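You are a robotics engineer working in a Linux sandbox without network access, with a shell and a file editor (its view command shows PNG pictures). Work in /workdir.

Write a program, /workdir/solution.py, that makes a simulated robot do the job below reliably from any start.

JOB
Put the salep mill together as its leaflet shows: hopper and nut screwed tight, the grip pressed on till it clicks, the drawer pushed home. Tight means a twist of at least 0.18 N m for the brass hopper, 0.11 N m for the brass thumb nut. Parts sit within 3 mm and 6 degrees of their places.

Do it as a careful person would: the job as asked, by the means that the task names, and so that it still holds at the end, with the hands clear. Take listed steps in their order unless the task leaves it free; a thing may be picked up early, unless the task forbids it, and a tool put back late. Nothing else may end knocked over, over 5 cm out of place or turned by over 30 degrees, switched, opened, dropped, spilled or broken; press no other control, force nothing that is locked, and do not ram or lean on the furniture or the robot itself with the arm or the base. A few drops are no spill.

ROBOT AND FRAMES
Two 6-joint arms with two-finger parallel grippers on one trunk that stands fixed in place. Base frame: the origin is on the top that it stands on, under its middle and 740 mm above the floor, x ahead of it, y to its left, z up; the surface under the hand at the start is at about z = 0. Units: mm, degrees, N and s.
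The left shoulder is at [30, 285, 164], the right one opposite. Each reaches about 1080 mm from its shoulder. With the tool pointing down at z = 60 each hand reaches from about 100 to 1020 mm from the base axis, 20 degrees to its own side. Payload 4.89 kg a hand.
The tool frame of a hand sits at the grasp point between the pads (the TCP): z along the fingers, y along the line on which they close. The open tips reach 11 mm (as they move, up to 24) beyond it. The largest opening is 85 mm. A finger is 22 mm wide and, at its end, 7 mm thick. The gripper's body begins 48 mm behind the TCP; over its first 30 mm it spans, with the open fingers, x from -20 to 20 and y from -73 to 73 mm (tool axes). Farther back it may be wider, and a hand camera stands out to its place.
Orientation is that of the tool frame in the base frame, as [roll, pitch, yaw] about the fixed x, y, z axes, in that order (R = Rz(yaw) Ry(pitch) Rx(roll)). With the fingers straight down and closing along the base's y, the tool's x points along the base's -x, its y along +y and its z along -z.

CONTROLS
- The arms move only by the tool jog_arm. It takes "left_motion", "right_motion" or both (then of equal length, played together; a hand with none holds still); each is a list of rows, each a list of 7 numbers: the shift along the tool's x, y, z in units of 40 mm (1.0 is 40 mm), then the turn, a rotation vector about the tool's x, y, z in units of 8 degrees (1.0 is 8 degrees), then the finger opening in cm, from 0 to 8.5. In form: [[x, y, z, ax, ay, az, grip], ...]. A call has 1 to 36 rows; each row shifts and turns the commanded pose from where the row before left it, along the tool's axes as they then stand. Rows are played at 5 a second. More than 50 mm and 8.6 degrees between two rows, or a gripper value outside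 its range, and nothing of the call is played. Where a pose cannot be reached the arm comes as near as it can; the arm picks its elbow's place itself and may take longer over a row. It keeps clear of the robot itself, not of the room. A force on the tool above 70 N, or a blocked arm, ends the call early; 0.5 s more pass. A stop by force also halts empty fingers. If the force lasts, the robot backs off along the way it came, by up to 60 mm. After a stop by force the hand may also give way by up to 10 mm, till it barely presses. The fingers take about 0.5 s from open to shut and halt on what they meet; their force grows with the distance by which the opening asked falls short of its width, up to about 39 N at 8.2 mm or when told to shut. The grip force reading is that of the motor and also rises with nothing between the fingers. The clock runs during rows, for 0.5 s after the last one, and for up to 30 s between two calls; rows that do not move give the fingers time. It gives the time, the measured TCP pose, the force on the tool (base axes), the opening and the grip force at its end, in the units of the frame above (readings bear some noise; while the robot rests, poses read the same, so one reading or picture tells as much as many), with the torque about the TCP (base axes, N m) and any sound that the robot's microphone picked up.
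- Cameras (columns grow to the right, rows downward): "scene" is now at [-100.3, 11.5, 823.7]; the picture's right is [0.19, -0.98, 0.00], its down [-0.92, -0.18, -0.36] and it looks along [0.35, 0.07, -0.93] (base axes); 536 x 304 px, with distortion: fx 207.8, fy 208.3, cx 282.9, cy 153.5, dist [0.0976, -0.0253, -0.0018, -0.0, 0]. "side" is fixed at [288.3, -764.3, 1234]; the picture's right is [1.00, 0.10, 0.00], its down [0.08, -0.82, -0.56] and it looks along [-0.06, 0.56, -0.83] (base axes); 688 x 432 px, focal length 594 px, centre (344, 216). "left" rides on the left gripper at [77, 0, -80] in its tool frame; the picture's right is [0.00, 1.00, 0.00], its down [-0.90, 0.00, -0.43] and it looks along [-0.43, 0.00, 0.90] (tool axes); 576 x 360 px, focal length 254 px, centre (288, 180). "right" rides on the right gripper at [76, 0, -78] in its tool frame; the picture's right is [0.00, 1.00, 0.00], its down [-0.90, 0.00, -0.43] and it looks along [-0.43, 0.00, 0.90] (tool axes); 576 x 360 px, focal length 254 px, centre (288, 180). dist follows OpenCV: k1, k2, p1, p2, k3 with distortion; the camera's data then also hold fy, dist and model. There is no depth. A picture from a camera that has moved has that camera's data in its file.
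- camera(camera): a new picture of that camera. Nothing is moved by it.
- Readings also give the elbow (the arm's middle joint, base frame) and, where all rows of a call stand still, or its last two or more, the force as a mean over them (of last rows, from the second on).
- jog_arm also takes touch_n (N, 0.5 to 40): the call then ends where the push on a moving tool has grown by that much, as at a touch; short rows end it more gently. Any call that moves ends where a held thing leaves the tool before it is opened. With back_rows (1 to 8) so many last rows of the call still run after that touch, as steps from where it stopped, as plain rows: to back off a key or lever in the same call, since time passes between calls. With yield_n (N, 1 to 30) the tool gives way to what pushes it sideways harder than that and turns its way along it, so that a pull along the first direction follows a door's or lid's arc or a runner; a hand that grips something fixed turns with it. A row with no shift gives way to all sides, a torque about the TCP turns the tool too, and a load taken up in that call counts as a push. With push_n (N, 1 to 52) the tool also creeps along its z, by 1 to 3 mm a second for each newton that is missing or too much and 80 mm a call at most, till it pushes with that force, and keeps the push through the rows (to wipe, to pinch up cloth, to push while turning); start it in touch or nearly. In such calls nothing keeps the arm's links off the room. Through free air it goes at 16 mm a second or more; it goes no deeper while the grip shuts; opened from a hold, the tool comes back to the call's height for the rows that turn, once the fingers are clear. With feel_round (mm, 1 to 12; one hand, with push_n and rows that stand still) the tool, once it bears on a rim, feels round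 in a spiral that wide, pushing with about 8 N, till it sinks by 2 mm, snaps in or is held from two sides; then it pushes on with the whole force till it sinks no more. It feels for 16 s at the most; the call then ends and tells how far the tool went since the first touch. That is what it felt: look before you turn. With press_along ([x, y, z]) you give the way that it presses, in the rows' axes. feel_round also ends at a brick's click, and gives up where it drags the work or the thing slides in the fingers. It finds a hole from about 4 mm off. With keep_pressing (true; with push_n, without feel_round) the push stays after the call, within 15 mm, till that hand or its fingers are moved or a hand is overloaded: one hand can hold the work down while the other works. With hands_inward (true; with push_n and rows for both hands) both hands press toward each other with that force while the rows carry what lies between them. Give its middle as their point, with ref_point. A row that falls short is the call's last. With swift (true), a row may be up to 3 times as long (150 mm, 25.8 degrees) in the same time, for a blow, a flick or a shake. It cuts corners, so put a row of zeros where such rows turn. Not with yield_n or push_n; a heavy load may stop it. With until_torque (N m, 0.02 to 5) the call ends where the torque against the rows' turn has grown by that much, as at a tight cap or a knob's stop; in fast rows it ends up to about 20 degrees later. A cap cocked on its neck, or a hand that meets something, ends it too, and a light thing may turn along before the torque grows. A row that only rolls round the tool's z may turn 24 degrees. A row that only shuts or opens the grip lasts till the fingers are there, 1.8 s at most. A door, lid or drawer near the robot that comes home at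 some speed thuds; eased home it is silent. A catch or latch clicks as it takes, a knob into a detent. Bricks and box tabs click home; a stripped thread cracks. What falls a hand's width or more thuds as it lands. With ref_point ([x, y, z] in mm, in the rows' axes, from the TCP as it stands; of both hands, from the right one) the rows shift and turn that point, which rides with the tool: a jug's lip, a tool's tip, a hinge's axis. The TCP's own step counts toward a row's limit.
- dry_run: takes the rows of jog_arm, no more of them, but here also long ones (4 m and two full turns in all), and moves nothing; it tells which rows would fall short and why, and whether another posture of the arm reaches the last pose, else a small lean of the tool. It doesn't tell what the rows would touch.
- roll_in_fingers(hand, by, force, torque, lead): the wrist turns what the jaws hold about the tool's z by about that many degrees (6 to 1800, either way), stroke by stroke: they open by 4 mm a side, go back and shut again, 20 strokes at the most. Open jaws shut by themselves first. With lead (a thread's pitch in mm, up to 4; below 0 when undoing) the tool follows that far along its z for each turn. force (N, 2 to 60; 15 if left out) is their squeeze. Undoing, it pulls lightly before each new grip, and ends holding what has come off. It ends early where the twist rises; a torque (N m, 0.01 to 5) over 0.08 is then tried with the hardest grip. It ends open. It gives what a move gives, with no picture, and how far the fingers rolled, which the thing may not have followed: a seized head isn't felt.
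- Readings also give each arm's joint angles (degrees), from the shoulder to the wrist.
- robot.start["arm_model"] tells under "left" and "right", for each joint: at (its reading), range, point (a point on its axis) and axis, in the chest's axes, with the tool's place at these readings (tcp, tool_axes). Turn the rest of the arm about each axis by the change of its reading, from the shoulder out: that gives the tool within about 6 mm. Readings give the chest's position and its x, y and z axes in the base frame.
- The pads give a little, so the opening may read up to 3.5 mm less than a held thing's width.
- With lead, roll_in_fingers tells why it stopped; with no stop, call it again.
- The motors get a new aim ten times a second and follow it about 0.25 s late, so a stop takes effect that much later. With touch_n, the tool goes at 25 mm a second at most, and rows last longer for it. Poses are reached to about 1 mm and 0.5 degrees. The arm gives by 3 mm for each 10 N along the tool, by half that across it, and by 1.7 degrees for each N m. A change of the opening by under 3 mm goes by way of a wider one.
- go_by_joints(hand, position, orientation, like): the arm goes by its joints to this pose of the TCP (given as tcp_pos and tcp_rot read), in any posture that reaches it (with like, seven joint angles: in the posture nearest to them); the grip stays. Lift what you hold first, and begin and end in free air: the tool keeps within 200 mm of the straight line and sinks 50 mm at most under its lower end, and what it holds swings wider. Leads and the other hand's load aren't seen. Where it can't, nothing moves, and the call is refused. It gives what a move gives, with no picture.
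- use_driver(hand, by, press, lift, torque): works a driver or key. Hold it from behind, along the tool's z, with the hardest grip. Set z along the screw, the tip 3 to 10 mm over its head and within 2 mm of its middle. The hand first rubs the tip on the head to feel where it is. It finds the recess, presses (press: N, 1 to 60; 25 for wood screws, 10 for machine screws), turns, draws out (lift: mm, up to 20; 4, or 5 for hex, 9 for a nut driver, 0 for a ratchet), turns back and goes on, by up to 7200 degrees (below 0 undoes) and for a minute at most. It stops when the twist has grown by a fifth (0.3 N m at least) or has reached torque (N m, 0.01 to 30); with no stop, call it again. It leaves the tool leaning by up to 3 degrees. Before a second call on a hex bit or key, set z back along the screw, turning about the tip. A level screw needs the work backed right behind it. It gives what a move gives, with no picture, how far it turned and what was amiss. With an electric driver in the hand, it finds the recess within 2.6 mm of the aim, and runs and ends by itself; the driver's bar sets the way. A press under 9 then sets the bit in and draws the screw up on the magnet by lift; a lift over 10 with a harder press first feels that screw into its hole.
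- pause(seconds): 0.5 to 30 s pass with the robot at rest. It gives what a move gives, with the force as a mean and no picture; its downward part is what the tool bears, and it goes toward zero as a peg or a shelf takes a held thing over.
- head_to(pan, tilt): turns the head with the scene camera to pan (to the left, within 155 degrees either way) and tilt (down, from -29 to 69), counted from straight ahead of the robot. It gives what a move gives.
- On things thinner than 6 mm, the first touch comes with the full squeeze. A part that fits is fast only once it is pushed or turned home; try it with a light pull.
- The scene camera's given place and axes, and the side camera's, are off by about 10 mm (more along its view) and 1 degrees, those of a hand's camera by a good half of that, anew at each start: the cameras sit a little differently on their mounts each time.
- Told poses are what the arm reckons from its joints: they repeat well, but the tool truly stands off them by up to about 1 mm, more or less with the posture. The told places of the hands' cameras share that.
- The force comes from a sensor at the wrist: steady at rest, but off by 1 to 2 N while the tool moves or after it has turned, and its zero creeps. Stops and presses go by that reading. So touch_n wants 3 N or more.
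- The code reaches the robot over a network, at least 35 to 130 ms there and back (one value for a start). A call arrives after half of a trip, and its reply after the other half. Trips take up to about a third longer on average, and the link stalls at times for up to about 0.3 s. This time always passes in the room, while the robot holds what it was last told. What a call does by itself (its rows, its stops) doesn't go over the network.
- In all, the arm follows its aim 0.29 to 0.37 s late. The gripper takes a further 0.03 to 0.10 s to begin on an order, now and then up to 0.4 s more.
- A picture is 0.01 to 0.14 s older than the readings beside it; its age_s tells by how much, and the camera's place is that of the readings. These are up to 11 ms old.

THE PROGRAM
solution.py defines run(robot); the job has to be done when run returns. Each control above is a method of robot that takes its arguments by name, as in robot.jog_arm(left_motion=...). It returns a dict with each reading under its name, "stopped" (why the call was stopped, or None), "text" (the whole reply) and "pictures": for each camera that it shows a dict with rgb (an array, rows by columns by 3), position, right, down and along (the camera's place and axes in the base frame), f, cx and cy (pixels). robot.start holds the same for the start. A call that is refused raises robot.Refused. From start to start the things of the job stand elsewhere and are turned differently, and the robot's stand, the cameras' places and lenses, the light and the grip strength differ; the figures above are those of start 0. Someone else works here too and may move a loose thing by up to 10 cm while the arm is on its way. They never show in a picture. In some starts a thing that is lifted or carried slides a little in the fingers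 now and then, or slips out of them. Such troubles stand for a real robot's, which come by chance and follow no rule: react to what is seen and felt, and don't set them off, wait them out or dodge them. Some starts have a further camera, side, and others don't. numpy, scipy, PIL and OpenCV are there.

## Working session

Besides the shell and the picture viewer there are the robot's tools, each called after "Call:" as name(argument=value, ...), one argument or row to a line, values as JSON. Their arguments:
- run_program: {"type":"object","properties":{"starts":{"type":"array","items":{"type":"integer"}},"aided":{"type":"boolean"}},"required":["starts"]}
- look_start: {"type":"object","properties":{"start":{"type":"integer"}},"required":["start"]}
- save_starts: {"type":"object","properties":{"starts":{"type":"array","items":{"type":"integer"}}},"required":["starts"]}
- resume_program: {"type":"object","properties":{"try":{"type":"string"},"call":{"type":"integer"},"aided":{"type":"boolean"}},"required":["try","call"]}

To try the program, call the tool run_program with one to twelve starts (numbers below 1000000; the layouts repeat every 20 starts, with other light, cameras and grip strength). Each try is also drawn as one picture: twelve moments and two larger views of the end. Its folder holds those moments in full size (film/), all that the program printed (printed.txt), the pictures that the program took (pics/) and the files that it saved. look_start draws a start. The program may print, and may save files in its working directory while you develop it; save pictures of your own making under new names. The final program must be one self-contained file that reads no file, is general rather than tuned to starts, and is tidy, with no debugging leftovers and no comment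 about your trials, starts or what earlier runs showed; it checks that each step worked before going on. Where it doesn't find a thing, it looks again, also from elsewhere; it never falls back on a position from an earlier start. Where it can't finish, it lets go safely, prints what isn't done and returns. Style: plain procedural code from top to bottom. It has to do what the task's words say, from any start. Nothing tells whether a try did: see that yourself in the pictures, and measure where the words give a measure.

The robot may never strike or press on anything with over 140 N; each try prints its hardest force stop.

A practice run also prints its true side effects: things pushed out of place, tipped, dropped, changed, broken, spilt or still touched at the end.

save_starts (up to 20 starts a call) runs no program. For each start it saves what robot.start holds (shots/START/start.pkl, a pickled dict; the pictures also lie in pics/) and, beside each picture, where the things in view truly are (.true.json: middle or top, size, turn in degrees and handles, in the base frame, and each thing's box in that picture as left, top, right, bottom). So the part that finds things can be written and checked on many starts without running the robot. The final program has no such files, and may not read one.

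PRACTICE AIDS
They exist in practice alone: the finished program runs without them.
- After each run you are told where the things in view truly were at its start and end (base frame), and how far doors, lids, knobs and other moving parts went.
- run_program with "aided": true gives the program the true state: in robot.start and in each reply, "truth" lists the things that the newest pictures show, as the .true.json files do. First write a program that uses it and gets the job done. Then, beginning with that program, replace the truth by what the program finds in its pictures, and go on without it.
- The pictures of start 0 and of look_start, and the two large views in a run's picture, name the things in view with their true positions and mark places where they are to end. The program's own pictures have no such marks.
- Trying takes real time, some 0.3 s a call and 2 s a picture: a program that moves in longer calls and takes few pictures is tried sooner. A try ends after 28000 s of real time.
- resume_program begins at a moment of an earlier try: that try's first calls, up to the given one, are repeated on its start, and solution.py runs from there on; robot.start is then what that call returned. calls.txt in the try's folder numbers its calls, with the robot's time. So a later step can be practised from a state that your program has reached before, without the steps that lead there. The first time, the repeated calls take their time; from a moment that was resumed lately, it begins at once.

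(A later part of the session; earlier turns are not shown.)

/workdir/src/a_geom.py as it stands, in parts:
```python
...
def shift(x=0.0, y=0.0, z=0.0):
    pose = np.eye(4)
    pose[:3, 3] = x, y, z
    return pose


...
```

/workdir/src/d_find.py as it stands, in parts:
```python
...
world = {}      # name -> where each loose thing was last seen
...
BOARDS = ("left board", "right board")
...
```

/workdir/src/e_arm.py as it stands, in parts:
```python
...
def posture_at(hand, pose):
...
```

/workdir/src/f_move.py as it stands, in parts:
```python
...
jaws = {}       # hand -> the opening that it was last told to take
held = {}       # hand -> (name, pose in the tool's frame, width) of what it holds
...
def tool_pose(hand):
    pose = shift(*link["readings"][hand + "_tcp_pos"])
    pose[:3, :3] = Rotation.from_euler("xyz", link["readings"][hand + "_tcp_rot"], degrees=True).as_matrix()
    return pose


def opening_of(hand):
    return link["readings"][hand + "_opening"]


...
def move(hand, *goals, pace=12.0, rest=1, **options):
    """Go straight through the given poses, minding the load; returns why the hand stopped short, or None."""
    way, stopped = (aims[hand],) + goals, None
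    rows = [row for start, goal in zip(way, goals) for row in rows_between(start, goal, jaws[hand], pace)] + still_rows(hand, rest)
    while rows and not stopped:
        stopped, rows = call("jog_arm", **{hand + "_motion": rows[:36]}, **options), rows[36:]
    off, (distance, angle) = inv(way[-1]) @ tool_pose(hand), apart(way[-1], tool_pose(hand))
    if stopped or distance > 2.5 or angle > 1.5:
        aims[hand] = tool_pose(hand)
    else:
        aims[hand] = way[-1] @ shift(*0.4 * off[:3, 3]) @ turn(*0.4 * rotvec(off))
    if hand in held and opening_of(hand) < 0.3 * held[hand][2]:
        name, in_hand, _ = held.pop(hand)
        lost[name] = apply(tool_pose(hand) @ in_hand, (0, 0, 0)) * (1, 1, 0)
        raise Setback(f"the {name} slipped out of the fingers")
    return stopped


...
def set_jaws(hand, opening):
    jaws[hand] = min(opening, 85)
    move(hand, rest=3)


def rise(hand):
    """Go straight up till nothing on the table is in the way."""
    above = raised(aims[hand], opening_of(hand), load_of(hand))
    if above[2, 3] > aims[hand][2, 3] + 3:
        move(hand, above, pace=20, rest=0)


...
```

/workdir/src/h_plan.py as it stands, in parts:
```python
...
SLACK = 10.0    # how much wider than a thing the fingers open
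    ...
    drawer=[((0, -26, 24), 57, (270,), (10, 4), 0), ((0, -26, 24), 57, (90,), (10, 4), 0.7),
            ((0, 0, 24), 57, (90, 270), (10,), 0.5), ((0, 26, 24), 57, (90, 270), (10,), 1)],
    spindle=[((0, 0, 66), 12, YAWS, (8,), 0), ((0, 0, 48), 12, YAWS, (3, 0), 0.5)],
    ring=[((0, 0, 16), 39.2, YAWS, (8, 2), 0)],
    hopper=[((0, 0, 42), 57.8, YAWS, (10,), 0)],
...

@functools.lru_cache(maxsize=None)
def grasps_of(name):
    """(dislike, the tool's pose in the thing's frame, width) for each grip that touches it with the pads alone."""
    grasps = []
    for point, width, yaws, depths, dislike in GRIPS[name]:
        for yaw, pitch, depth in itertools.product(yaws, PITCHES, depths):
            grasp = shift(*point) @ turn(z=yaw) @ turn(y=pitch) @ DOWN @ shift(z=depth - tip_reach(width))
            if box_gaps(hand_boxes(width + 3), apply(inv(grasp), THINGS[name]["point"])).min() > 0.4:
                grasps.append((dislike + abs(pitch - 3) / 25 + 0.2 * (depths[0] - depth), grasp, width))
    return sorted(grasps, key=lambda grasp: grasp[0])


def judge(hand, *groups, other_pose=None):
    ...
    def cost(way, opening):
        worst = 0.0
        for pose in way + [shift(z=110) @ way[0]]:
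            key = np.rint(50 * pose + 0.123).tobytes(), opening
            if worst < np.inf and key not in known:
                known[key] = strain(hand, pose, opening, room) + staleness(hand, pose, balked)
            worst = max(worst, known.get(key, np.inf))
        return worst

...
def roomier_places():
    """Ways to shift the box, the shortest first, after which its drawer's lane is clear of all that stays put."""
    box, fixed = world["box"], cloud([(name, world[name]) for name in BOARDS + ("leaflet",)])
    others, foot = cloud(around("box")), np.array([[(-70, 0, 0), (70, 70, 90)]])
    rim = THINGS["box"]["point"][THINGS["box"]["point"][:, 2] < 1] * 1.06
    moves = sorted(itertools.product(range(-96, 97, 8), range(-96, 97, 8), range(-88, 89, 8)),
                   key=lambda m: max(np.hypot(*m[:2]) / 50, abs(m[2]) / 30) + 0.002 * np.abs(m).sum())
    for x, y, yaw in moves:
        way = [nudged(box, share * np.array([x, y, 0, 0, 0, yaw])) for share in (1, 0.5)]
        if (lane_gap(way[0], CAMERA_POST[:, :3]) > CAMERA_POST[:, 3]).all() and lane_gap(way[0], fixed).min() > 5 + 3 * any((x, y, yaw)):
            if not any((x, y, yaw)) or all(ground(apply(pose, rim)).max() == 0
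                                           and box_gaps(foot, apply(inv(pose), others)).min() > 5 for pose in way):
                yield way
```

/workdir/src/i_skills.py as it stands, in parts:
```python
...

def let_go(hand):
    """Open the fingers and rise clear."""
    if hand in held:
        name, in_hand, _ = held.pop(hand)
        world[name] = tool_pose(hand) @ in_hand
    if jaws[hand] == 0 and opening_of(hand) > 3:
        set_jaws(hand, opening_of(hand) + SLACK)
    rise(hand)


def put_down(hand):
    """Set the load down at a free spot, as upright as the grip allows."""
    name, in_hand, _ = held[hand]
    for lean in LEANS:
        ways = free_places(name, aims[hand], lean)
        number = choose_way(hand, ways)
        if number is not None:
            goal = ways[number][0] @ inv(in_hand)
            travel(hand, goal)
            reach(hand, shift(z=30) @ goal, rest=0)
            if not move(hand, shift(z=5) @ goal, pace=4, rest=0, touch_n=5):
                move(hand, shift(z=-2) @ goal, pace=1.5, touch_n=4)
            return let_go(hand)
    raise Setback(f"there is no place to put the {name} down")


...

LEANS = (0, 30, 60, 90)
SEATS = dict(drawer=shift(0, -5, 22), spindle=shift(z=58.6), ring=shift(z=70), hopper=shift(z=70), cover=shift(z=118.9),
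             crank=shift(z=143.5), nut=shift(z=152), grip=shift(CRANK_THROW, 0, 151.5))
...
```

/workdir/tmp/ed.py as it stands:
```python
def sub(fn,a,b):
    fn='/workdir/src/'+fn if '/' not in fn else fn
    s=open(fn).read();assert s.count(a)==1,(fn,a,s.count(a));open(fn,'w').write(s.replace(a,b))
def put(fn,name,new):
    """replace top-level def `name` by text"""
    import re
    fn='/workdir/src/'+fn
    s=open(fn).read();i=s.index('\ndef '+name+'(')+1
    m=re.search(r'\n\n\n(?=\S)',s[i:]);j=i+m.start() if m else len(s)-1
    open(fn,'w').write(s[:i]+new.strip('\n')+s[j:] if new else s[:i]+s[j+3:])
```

```bash
cd /workdir && python - <<'E'
exec(open('/workdir/tmp/ed.py').read())
sub('h_plan.py',"((0, 26, 24), 57, (90, 270), (10,), 1)],","((0, 26, 24), 57, (90, 270), (10,), 1)]\n    + [((x, 0, 28), 3.2, (90, 270), (8,), 5) for x in (-26.8, 26.8)]\n    + [((x, y, 28), 3.2, (0, 180), (4,), 5) for x in (-10, 10) for y in (-42.8, 42.8)],")
sub('h_plan.py',"abs(pitch - 3) / 25","abs(pitch - 2) / 12")
sub('h_plan.py','''        worst = 0.0
        for pose in way + [shift(z=110) @ way[0]]:
''','''        spins = [posture_at(hand, pose)[5] for pose in way] if len(way) > 1 else []
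        worst = np.inf if (np.abs(np.diff(spins)) > 180).any() else 0.0
        for pose in way + [shift(z=110) @ way[0]]:
''')
sub('h_plan.py','''for name in BOARDS + ("leaflet",)])''','''for name in BOARDS + ("leaflet", "spindle") if name in world])''')
sub('h_plan.py','''is clear of all that stays put."""''','''is clear of all that can't be set aside."""''')
sub('h_plan.py','''

@functools.lru_cache''','''
LEANS = dict(   # the leans in which a part may be put down: it either stays so or falls back on its foot
    drawer=(0, 90), spindle=(96.5,), ring=(0, 30, 60, 90), hopper=(0, 30, 90), cover=(0, 30, 65), crank=(0,),
    nut=(0, 28, 60), grip=(0, 90))


@functools.lru_cache''')
s=open('src/h_plan.py').read().replace("0)])\n\nLEANS","0)])\nLEANS");open('src/h_plan.py','w').write(s)
s=open('src/i_skills.py').read().replace("LEANS = (0, 30, 60, 90)\n","").replace("in LEANS:","in LEANS[name]:");open('src/i_skills.py','w').write(s)
sub('f_move.py',"opening_of(hand) < 0.3 * held[hand][2]","opening_of(hand) < 0.5 * held[hand][2] - 3")
put('i_skills.py','let_go','''
def let_go(hand):
    """Open the fingers and rise clear."""
    if hand in held:
        name, in_hand, width = held.pop(hand)
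        world[name] = tool_pose(hand) @ in_hand
        set_jaws(hand, width + SLACK)
    elif jaws[hand] == 0 and opening_of(hand) > 1:
        set_jaws(hand, opening_of(hand) + SLACK)
    rise(hand)
''')
E
export OMP_NUM_THREADS=1 OPENBLAS_NUM_THREADS=1; timeout 550 python tmp/mock.py 0 1 2 3 4 5 6 7 8 9 > tmp/o1 2>&1 & timeout 550 python tmp/mock.py 10 11 12 13 14 15 16 17 18 19 > tmp/o2 2>&1; wait; cat tmp/o1 tmp/o2 | sed -z 's/The mill is put together.\n  //g' | cut -c1-250
```

```text
0: dra r12 spi l0 rin l25 (3s) hop l0 cov r12 cra r0 nut r0 gri r0  sim 323s cpu 21s armgap 11  [0. 0.]
1: box l0 dra l0 spi l0 rin l25 hop l0 cov r0 cra r0 nut r0 gri r0  sim 328s cpu 15s armgap 38  [49. 24.]
2: dra l0 spi l0 rin l25 hop l0 cov r0 cra r0 nut r0 gri l0  sim 339s cpu 11s armgap 50  [0. 0.]
3: dra l12 spi l25 rin l25 hop l0 cov r0 cra r0 nut r0 gri l0  sim 292s cpu 13s armgap 38  [0. 0.]
4: hop l0 dra l38 spi l0 rin l25 hop l0 cov r0 cra r0 nut r25 gri r0  sim 341s cpu 14s armgap 44  [0. 0.]
5: hop l0 dra l0 spi l0 rin l25 (3s) hop l0 cov r0 cra r0 nut r0 gri r0  sim 338s cpu 13s armgap 37  [0. 0.]
6: dra l0 spi l0 rin l50 hop l0 cov r0 cra r0 nut r0 gri r0  sim 321s cpu 10s armgap 37  [0. 0.]
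7: cov l0 dra l0 spi l0 rin l25 hop l0 cov l0 cra r0 nut l0 gri r0  sim 346s cpu 13s armgap 38  [0. 0.]
8: dra l12 spi l0 rin l25 hop l0 cov r0 cra r0 nut l0 gri r0  sim 328s cpu 14s armgap 37  [0. 0.]
9: dra l0 spi l0 rin l25 hop l0 cov r0 cra r0 nut l0 gri r0  sim 330s cpu 12s armgap 38  [0. 0.]
10: cra l0 dra l25 spi l0 rin l25 (4s) hop l0 cov r0 cra l0 nut r0 gri r0  sim 353s cpu 20s armgap 37  [0. 0.]
11: dra l25 spi l0 rin l25 (3s) hop l12 cov r0 cra r0 nut r12 gri r0  sim 319s cpu 14s armgap 37  [0. 0.]
12: dra l0 spi None spi l90 spi None spi l90 spi None spi l90 spi None spi l90 Setback: no grip on the spindle lets it be fitted.
spi None spi l90 spi None spi l90 spi None spi l90 spi None spi l90 Setback: no grip on the spindle lets it be fitted.
Not done: stand the spindle in the box; seat the ring burr; set the hopper on; screw the hopper tight; put the cover on; put the crank on; set the nut on; screw the nut tight; turn the crank to the side; press the grip on; see that the drawer is stil
   sim 232s cpu 10s armgap 142  [0. 0.]
13: dra l0 spi l0 rin l25 hop l0 cov r0 cra r0 nut r12 gri None gri None gri r90 gri None gri None gri r90 gri None gri None gri r90 gri None gri None gri r90 Setback: no grip on the grip lets it be fitted.
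gri None gri None gri r90 gri None gri None gri r90 gri None gri None gri r90 gri None gri None gri r90 Setback: no grip on the grip lets it be fitted.
Not done: press the grip on; see that the drawer is still home.
   sim 497s cpu 23s armgap 43  [0. 0.]
14: dra l12 spi l0 rin l25 hop l0 cov r0 cra l0 nut r0 gri r0  sim 324s cpu 12s armgap 37  [0. 0.]
15: box l0 dra l0 spi l0 rin l25 hop l0 cov r0 cra r0 nut r0 gri l0  sim 359s cpu 14s armgap 38  [16.  0.]
16: dra l12 spi l0 rin l25 hop l0 cov r0 cra l0 nut r0 gri r50  sim 334s cpu 12s armgap 37  [0. 0.]
17: hop l0 dra l0 spi l0 rin l25 hop l0 cov r0 cra r0 nut r0 gri r0  sim 349s cpu 13s armgap 38  [0. 0.]
18: box l0 dra l12 spi l0 rin l25 hop l0 cov l0 cra l0 nut r0 gri r0  sim 326s cpu 15s armgap 37  [18. 16.]
19: dra l0 spi l0 rin l25 hop l0 cov r0 cra r0 nut r0 gri r0  sim 311s cpu 12s armgap 37  [0. 0.]
```

```bash
cd /workdir && ls src tmp runs && wc -l src/* && cat build.py && cat src/a_geom.py src/b_models.py
```

```text
runs:
002_start0
003_start0
004_start0
005_start17
006_start18
007_start17
008_start17
009_start17
010_start17
011_start1
011_start12
011_start13
011_start6
012_start0
012_start10
012_start11
012_start14
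012_start15
012_start2
012_start3
012_start4
012_start5
012_start7
012_start8
012_start9
013_start16
013_start17
013_start18
013_start19
014_start17

src:
a_geom.py
b_models.py
base0.py
c_fit.py
d_find.py
dev.py
e_arm.py
f_move.py
g_look.py
h_plan.py
i_skills.py
j_run.py
old_motion.py
test1.py
test2.py
test3.py
test4.py
test5.py
test6.py
test7.py

tmp:
ba.py
cal.pkl
cal.py
col.py
cover.py
det.py
ed.py
fd2.py
fitdims.py
front.py
lib.py
log.txt
m.png
mock.py
mounts.pkl
o1
o2
plot.py
scene0.png
scene1.png
side0.png
side1.png
sum.py
t1.py
t2.py
t3.py
u.py
v1.py
v2.py
v3.py
world0.pkl
world1.pkl
world10.pkl
world11.pkl
world12.pkl
world13.pkl
world14.pkl
world15.pkl
world16.pkl
world17.pkl
world18.pkl
world19.pkl
world2.pkl
world3.pkl
world4.pkl
world5.pkl
world6.pkl
world7.pkl
world8.pkl
world9.pkl
   172 src/a_geom.py
    72 src/b_models.py
    54 src/base0.py
   122 src/c_fit.py
   251 src/d_find.py
    88 src/dev.py
   120 src/e_arm.py
   125 src/f_move.py
   184 src/g_look.py
   122 src/h_plan.py
   378 src/i_skills.py
    54 src/j_run.py
    80 src/old_motion.py
    77 src/test1.py
    42 src/test2.py
    39 src/test3.py
    37 src/test4.py
    21 src/test5.py
    35 src/test6.py
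    26 src/test7.py
  2099 total
import glob,sys,pickle
s=''.join(open(f).read() for f in sorted(glob.glob('/workdir/src/[a-k]_*.py')))
a=sys.argv[1:]
if a[:1]!=['final']:
    s+=open('/workdir/src/dev.py').read()
    if len(a)>=2:
        S=pickle.load(open(glob.glob(f'/workdir/runs/{a[0]}/**/states.pkl',recursive=True)[0],'rb'))
        s+=f'RESUME={S[int(a[1])]!r}\nCOUNT={int(a[2]) if len(a)>2 else 99}\n'
    else: s+='RESUME=None\n'+(a[0]+'\n' if a else '')
open('/workdir/solution.py','w').write(s);compile(s,'solution.py','exec')
import functools
import itertools

import cv2
import numpy as np
from scipy import ndimage
from scipy.optimize import linprog
from scipy.spatial import cKDTree
from scipy.spatial.distance import cdist
from scipy.spatial.transform import Rotation

# ---------------------------------------------------------------- poses (4 x 4 matrices; mm, degrees)

UP = np.array([0.0, 0.0, 1.0])


def shift(x=0.0, y=0.0, z=0.0):
    pose = np.eye(4)
    pose[:3, 3] = x, y, z
    return pose


def turn(x=0.0, y=0.0, z=0.0):
    """The pose of a rotation vector."""
    pose = np.eye(4)
    pose[:3, :3] = cv2.Rodrigues(np.radians(np.array([x, y, z], float)))[0]
    return pose


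def inv(pose):
    return np.linalg.inv(pose)


def unit(v):
    v = np.asarray(v, float)
    return v / np.maximum(np.linalg.norm(v, axis=-1, keepdims=True), 1e-9)


def apply(pose, points):
    return np.asarray(points) @ pose[:3, :3].T + pose[:3, 3]


def rotvec(pose):
    return Rotation.from_matrix(pose[:3, :3]).as_rotvec(degrees=True)


def wrap(angle, period=360.0):
    return (angle + period / 2) % period - period / 2


def heading(v):
    return float(np.degrees(np.arctan2(v[1], v[0])))


def tilt(pose):
    return float(np.degrees(np.arccos(np.clip(pose[2, 2], -1, 1))))


def nudged(pose, x, about=(0, 0, 0)):
    """The pose shifted by x[:3] and turned by x[3:6] (outer axes) about one of its own points."""
    centre = apply(pose, about)
    return shift(*(centre + x[:3])) @ turn(*x[3:6]) @ shift(*-centre) @ pose


# ---------------------------------------------------------------- solids and their outlines

SIDES = 48


def in_polygon(corners, u, v):
    inside = np.zeros(u.shape, bool)
    for (u0, v0), (u1, v1) in zip(corners, np.roll(corners, -1, axis=0)):
        if v0 != v1:
            inside ^= ((v0 > v) != (v1 > v)) & (u < u0 + (v - v0) * (u1 - u0) / (v1 - v0))
    return inside


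def arc(radius, first=0.0, last=360.0 - 360.0 / SIDES, count=SIDES):
    angles = np.radians(np.linspace(first, last, count))
    return radius * np.c_[np.cos(angles), np.sin(angles)]


def lathe(stuff, profile, pose=np.eye(4)):
    """A turned solid; the profile lists (radius, height) up the outside and down the inside."""
    profile = np.array(profile, float)
    rings = np.array([np.c_[arc(max(r, 1e-3)), np.full(SIDES, z)] for r, z in profile])
    return dict(stuff=stuff, pose=pose, rings=rings,
                inside=lambda p: in_polygon(profile, np.hypot(p[:, 0], p[:, 1]), p[:, 2]))


def prism(stuff, corners, low, high, pose=np.eye(4)):
    """An outline (counter-clockwise) drawn up from one height to another."""
    corners = np.array(corners, float)
    side = unit(np.roll(corners, -1, axis=0) - corners)
    inset = corners + 1e-2 * (side + np.roll(side, 1, axis=0)) @ [[0, 1], [-1, 0]]
    rings = np.array([np.c_[c, np.full(len(c), z)]
                      for c, z in ((inset, low), (corners, low), (corners, high), (inset, high))])
    return dict(stuff=stuff, pose=pose, rings=rings, capped=True,
                inside=lambda p: in_polygon(corners, p[:, 0], p[:, 1]) & (p[:, 2] >= low) & (p[:, 2] < high))


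def block(stuff, x0, x1, y0, y1, low, high):
    return prism(stuff, [(x0, y0), (x1, y0), (x1, y1), (x0, y1)], low, high)


def edges_of(solid, gap):
    """Points along a solid's edges, each with its direction and the normals of its two faces."""
    a = apply(solid["pose"], solid["rings"])
    b, c = np.roll(a, -1, axis=1), np.roll(a, -1, axis=0)
    normal = unit(np.cross(np.roll(c, -1, axis=1) - a, c - b))
    real = np.ptp(a, axis=1).max(axis=1) > 0.1
    if solid.get("capped"):
        real[[0, -1]] = False
    rows = []
    for i in np.flatnonzero(real):
        walked = 0.0
        for j in range(a.shape[1]):
            length = np.linalg.norm(b[i, j] - a[i, j])
            count = int((walked + length) / gap + 0.37) - int(walked / gap + 0.37)
            walked += length
            sides = [(b[i, j], normal[i - 1, j], count)]
            if real[(i + 1) % len(real)]:
                sides.append((c[i, j], normal[i, j - 1], int(np.linalg.norm(c[i, j] - a[i, j]) / gap + 0.37)))
            for end, other, count in sides:
                rows += [(a[i, j] + (k + 0.5) / count * (end - a[i, j]), end - a[i, j], normal[i, j], other)
                         for k in range(count)]
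    return rows


def shape(solids, gap, cell):
    """All that is needed to look for a thing and to keep clear of it."""
    point, along, one, other = map(np.array, zip(*[row for s in solids for row in edges_of(s, gap)]))
    corners = np.vstack([apply(s["pose"], s["rings"].reshape(-1, 3)) for s in solids])
    low, high = corners.min(axis=0), corners.max(axis=0)
    origin = low - 2.5 * cell
    size = np.ceil((high - low) / cell).astype(int) + 6
    stuff = np.zeros(size, np.uint8)
    for s in solids:
        own = apply(s["pose"], s["rings"].reshape(-1, 3))
        span = tuple(slice(int(a), int(b) + 2) for a, b in zip((own.min(axis=0) - origin) / cell,
                                                               (own.max(axis=0) - origin) / cell))
        centres = origin + cell * np.mgrid[span].reshape(3, -1).T
        stuff[span][s["inside"](apply(inv(s["pose"]), centres)).reshape(stuff[span].shape)] = s["stuff"]
    core = ndimage.binary_erosion(stuff > 0)
    skin = np.argwhere((stuff > 0) & ~core)
    skin = skin[np.unique((skin * cell / (2 * gap)).astype(int), axis=0, return_index=True)[1]]
    return dict(point=point, along=unit(along), one=one, other=other, sharp=(one * other).sum(axis=1) < 0.8,
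                core=core, origin=origin, cell=cell, middle=(low + high) / 2,
                radius=np.linalg.norm(corners - (low + high) / 2, axis=1).max(),
                skin=origin + cell * skin, stuff=stuff[tuple(skin.T)])


def hidden(thing, points, eye):
    """Which points the thing hides from the eye (all in its own frame)."""
    start, ray = (points - thing["origin"]) / thing["cell"] + 0.5, unit(eye - points) + 1e-9
    one, other = -start / ray, (thing["core"].shape - start) / ray
    enter, leave = np.maximum(np.minimum(one, other).max(axis=1), 1 / min(thing["cell"], 1)), np.maximum(one, other).min(axis=1)
    near = leave > enter
    if near.any():
        steps = np.minimum(enter[near, None] + np.arange(0, (leave - enter).max(), 2.5), leave[near, None])
        index = [(start[near, k, None] + ray[near, k, None] * steps).astype(np.int32) for k in range(3)]
        near[near] = thing["core"].ravel()[np.ravel_multi_index(index, thing["core"].shape, mode="clip")].any(axis=1)
    return near


def outline(thing, eye):
    """The numbers of the edge points that show from the eye, and which of them are on a silhouette."""
    ray = eye - thing["point"]
    one, other = (thing["one"] * ray).sum(axis=1) > 0, (thing["other"] * ray).sum(axis=1) > 0
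    shown = np.flatnonzero((one != other) | (thing["sharp"] & one))
    shown = shown[~hidden(thing, thing["point"][shown], eye)]
    return shown, (one != other)[shown]


# ---------------------------------------------------------------- the things (origin: on the axis, at the foot)

WALNUT, WOOD, BRASS, STEEL, IRON, PALE = range(1, 7)
HEX = arc(3 ** -0.5, 30, 330, 6)
CRANK_THROW = 72.0
PARTS = ("drawer", "spindle", "ring", "hopper", "cover", "crank", "nut", "grip")
ROUND = ("spindle", "hopper", "cover", "nut", "grip")


def make_solids():
    half_collar = np.vstack([arc(24.25, 13, 167, 22), arc(20.55, 164.6, 15.4, 22)])
    box = [
        block(PALE, -69.6, 69.6, -69.6, 69.6, 0, 21.6),
        prism(WALNUT, [(-49.7, -49.7), (-32, -49.7), (-32, 40), (32, 40), (32, -49.7), (49.7, -49.7),
                       (49.7, 49.7), (-49.7, 49.7)], 21.6, 60),
        block(WALNUT, -52.55, 52.55, -52.55, 52.55, 60, 69.9),
        block(BRASS, -30, 30, -52.9, -52.55, 62, 69.6),
        prism(IRON, half_collar, 69.9, 80), prism(IRON, -half_collar, 69.9, 80),
        lathe(IRON, [(3.28, 70.3), (8.06, 70.3), (8.06, 70.6), (3.28, 70.6)])]
    drawer = [
        prism(WOOD, [(-28.4, -44.4), (28.4, -44.4), (28.4, 44.4), (-28.4, 44.4), (-28.4, -44.399), (-25.2, -41.199),
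                     (-25.2, 41.2), (25.2, 41.2), (25.2, -41.2), (-25.2, -41.2)], 0, 33.6),
        block(WOOD, -25.2, 25.2, -41.2, 41.2, 0, 4),
        lathe(BRASS, [(0, 0), (3.7, 0), (3.7, 10.3), (7.8, 10.3), (7.8, 17.6), (0, 17.6)],
              shift(0, -44.4, 17.2) @ turn(90, 0, 0))]
    spindle = [
        lathe(STEEL, [(0, 0), (2.6, 0), (2.6, 11.8), (14.2, 11.8), (7.7, 29.4), (6, 29.4), (6, 84), (0, 84)]),
        prism(STEEL, 8.05 * HEX, 84, 93), lathe(STEEL, [(0, 93), (2.95, 93), (2.95, 105), (0, 105)])]
    ring = [
        lathe(STEEL, [(15.6, 0), (19.6, 0), (19.6, 20), (10.9, 20), (9.7, 12)]),
        block(STEEL, 19.3, 24, -4.2, 4.2, 4, 9.5), block(STEEL, -24, -19.3, -4.2, 4.2, 4, 9.5)]
    hopper = [lathe(BRASS, [(24.7, 0), (28.85, 0), (28.95, 55), (26.4, 55), (26.4, 42), (12.8, 24), (12.8, 20), (24.7, 20)])]
    cover = [lathe(BRASS, [(23.5, 0), (25.9, 0), (25.9, 6), (29, 6), (29, 10), (10, 12.7), (10, 21.8), (6.6, 21.8),
                           (6.6, 6), (23.5, 6)])]
    eye = np.vstack([arc(11.05, 30, 389.99, SIDES + 1), 8.45 * arc(3 ** -0.5, 389.99, 30, 7)])
    crank = [
        prism(IRON, eye, 0, 9),
        prism(IRON, np.vstack([[(9.4, 5.7), (9.4, -5.7)], arc(9.1, -141, 141, 36) + [CRANK_THROW, 0]]), 1, 8.7),
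        lathe(STEEL, [(0, 8.7), (3.95, 8.7), (3.95, 24.6), (0, 24.6)], shift(CRANK_THROW))]
    nut = [lathe(BRASS, [(0, 8), (3.05, 8), (3.05, 0), (7.4, 0), (7.4, 4.1), (12.85, 4.1), (12.85, 13.2), (7.8, 13.2),
                         (7.05, 17.8), (3.5, 19.8), (0, 20.5)])]
    grip = [lathe(WALNUT, [(0, 16), (3.9, 16), (3.9, 0), (8.9, 0), (9.3, 4), (11.7, 12.8), (11.95, 25.8), (9.05, 31),
                           (0, 32.5)])]
    board = [block(WOOD, -135, 127, -100, 100, 0, 10), block(WOOD, 127, 135, -100, 100, 0, 32)]
    puck = [lathe(WOOD, [(3, 10), (16.5, 10), (16.5, 22), (3, 22)], shift(70, -50))]
    panels = ([(x, x + 100, y, y + 88) for x in (-200, -100, 0, 100) for y in (99, 187)]
              + [(-200, -100, 11, 99), (-100, 50, 11, 99), (50, 200, 11, 99)])
    sheet = ([block(PALE, -210, 210, 0, 304, -4, -0.2), block(PALE, -207, 207, 8, 300, -12, -4),
              block(WALNUT, 93, 147, 21, 75, -4, 0.2)]
             + [block(PALE, *panel, -0.2, 0) for panel in panels])
    leaflet = [dict(solid, pose=shift(-96, 0, 2) @ turn(0, 0, -90) @ turn(60, 0, 0)) for solid in sheet]
    finger = [block(IRON, -12, 12, -1, 14, -39, 1), block(IRON, -20, 20, -1, 40, -70, -26)]
    return {"box": box, "drawer": drawer, "spindle": spindle, "ring": ring, "hopper": hopper, "cover": cover,
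            "crank": crank, "nut": nut, "grip": grip, "left board": board + puck, "right board": board,
            "leaflet": leaflet, "finger": finger}


SOLIDS = make_solids()
GRAIN = {"box": (2.0, 1.0), "left board": (3.0, 1.0), "right board": (3.0, 1.0), "leaflet": (6.0, 2.5), "finger": (6.0, 1.5)}
THINGS = {name: shape(solids, *GRAIN.get(name, (1.5, 0.5))) for name, solids in SOLIDS.items()}
THINGS["bare box"] = THINGS["box"]


def tip_reach(opening):
    """How far the finger tips stand out beyond the TCP."""
    return 11 + 57.15 * (np.sqrt(1 - (opening / 114.3 - 0.095) ** 2) - 0.761)


def pad_poses(opening):
    return [turn(0, 0, side) @ shift(0, opening / 2, tip_reach(opening)) for side in (0, 180)]
```

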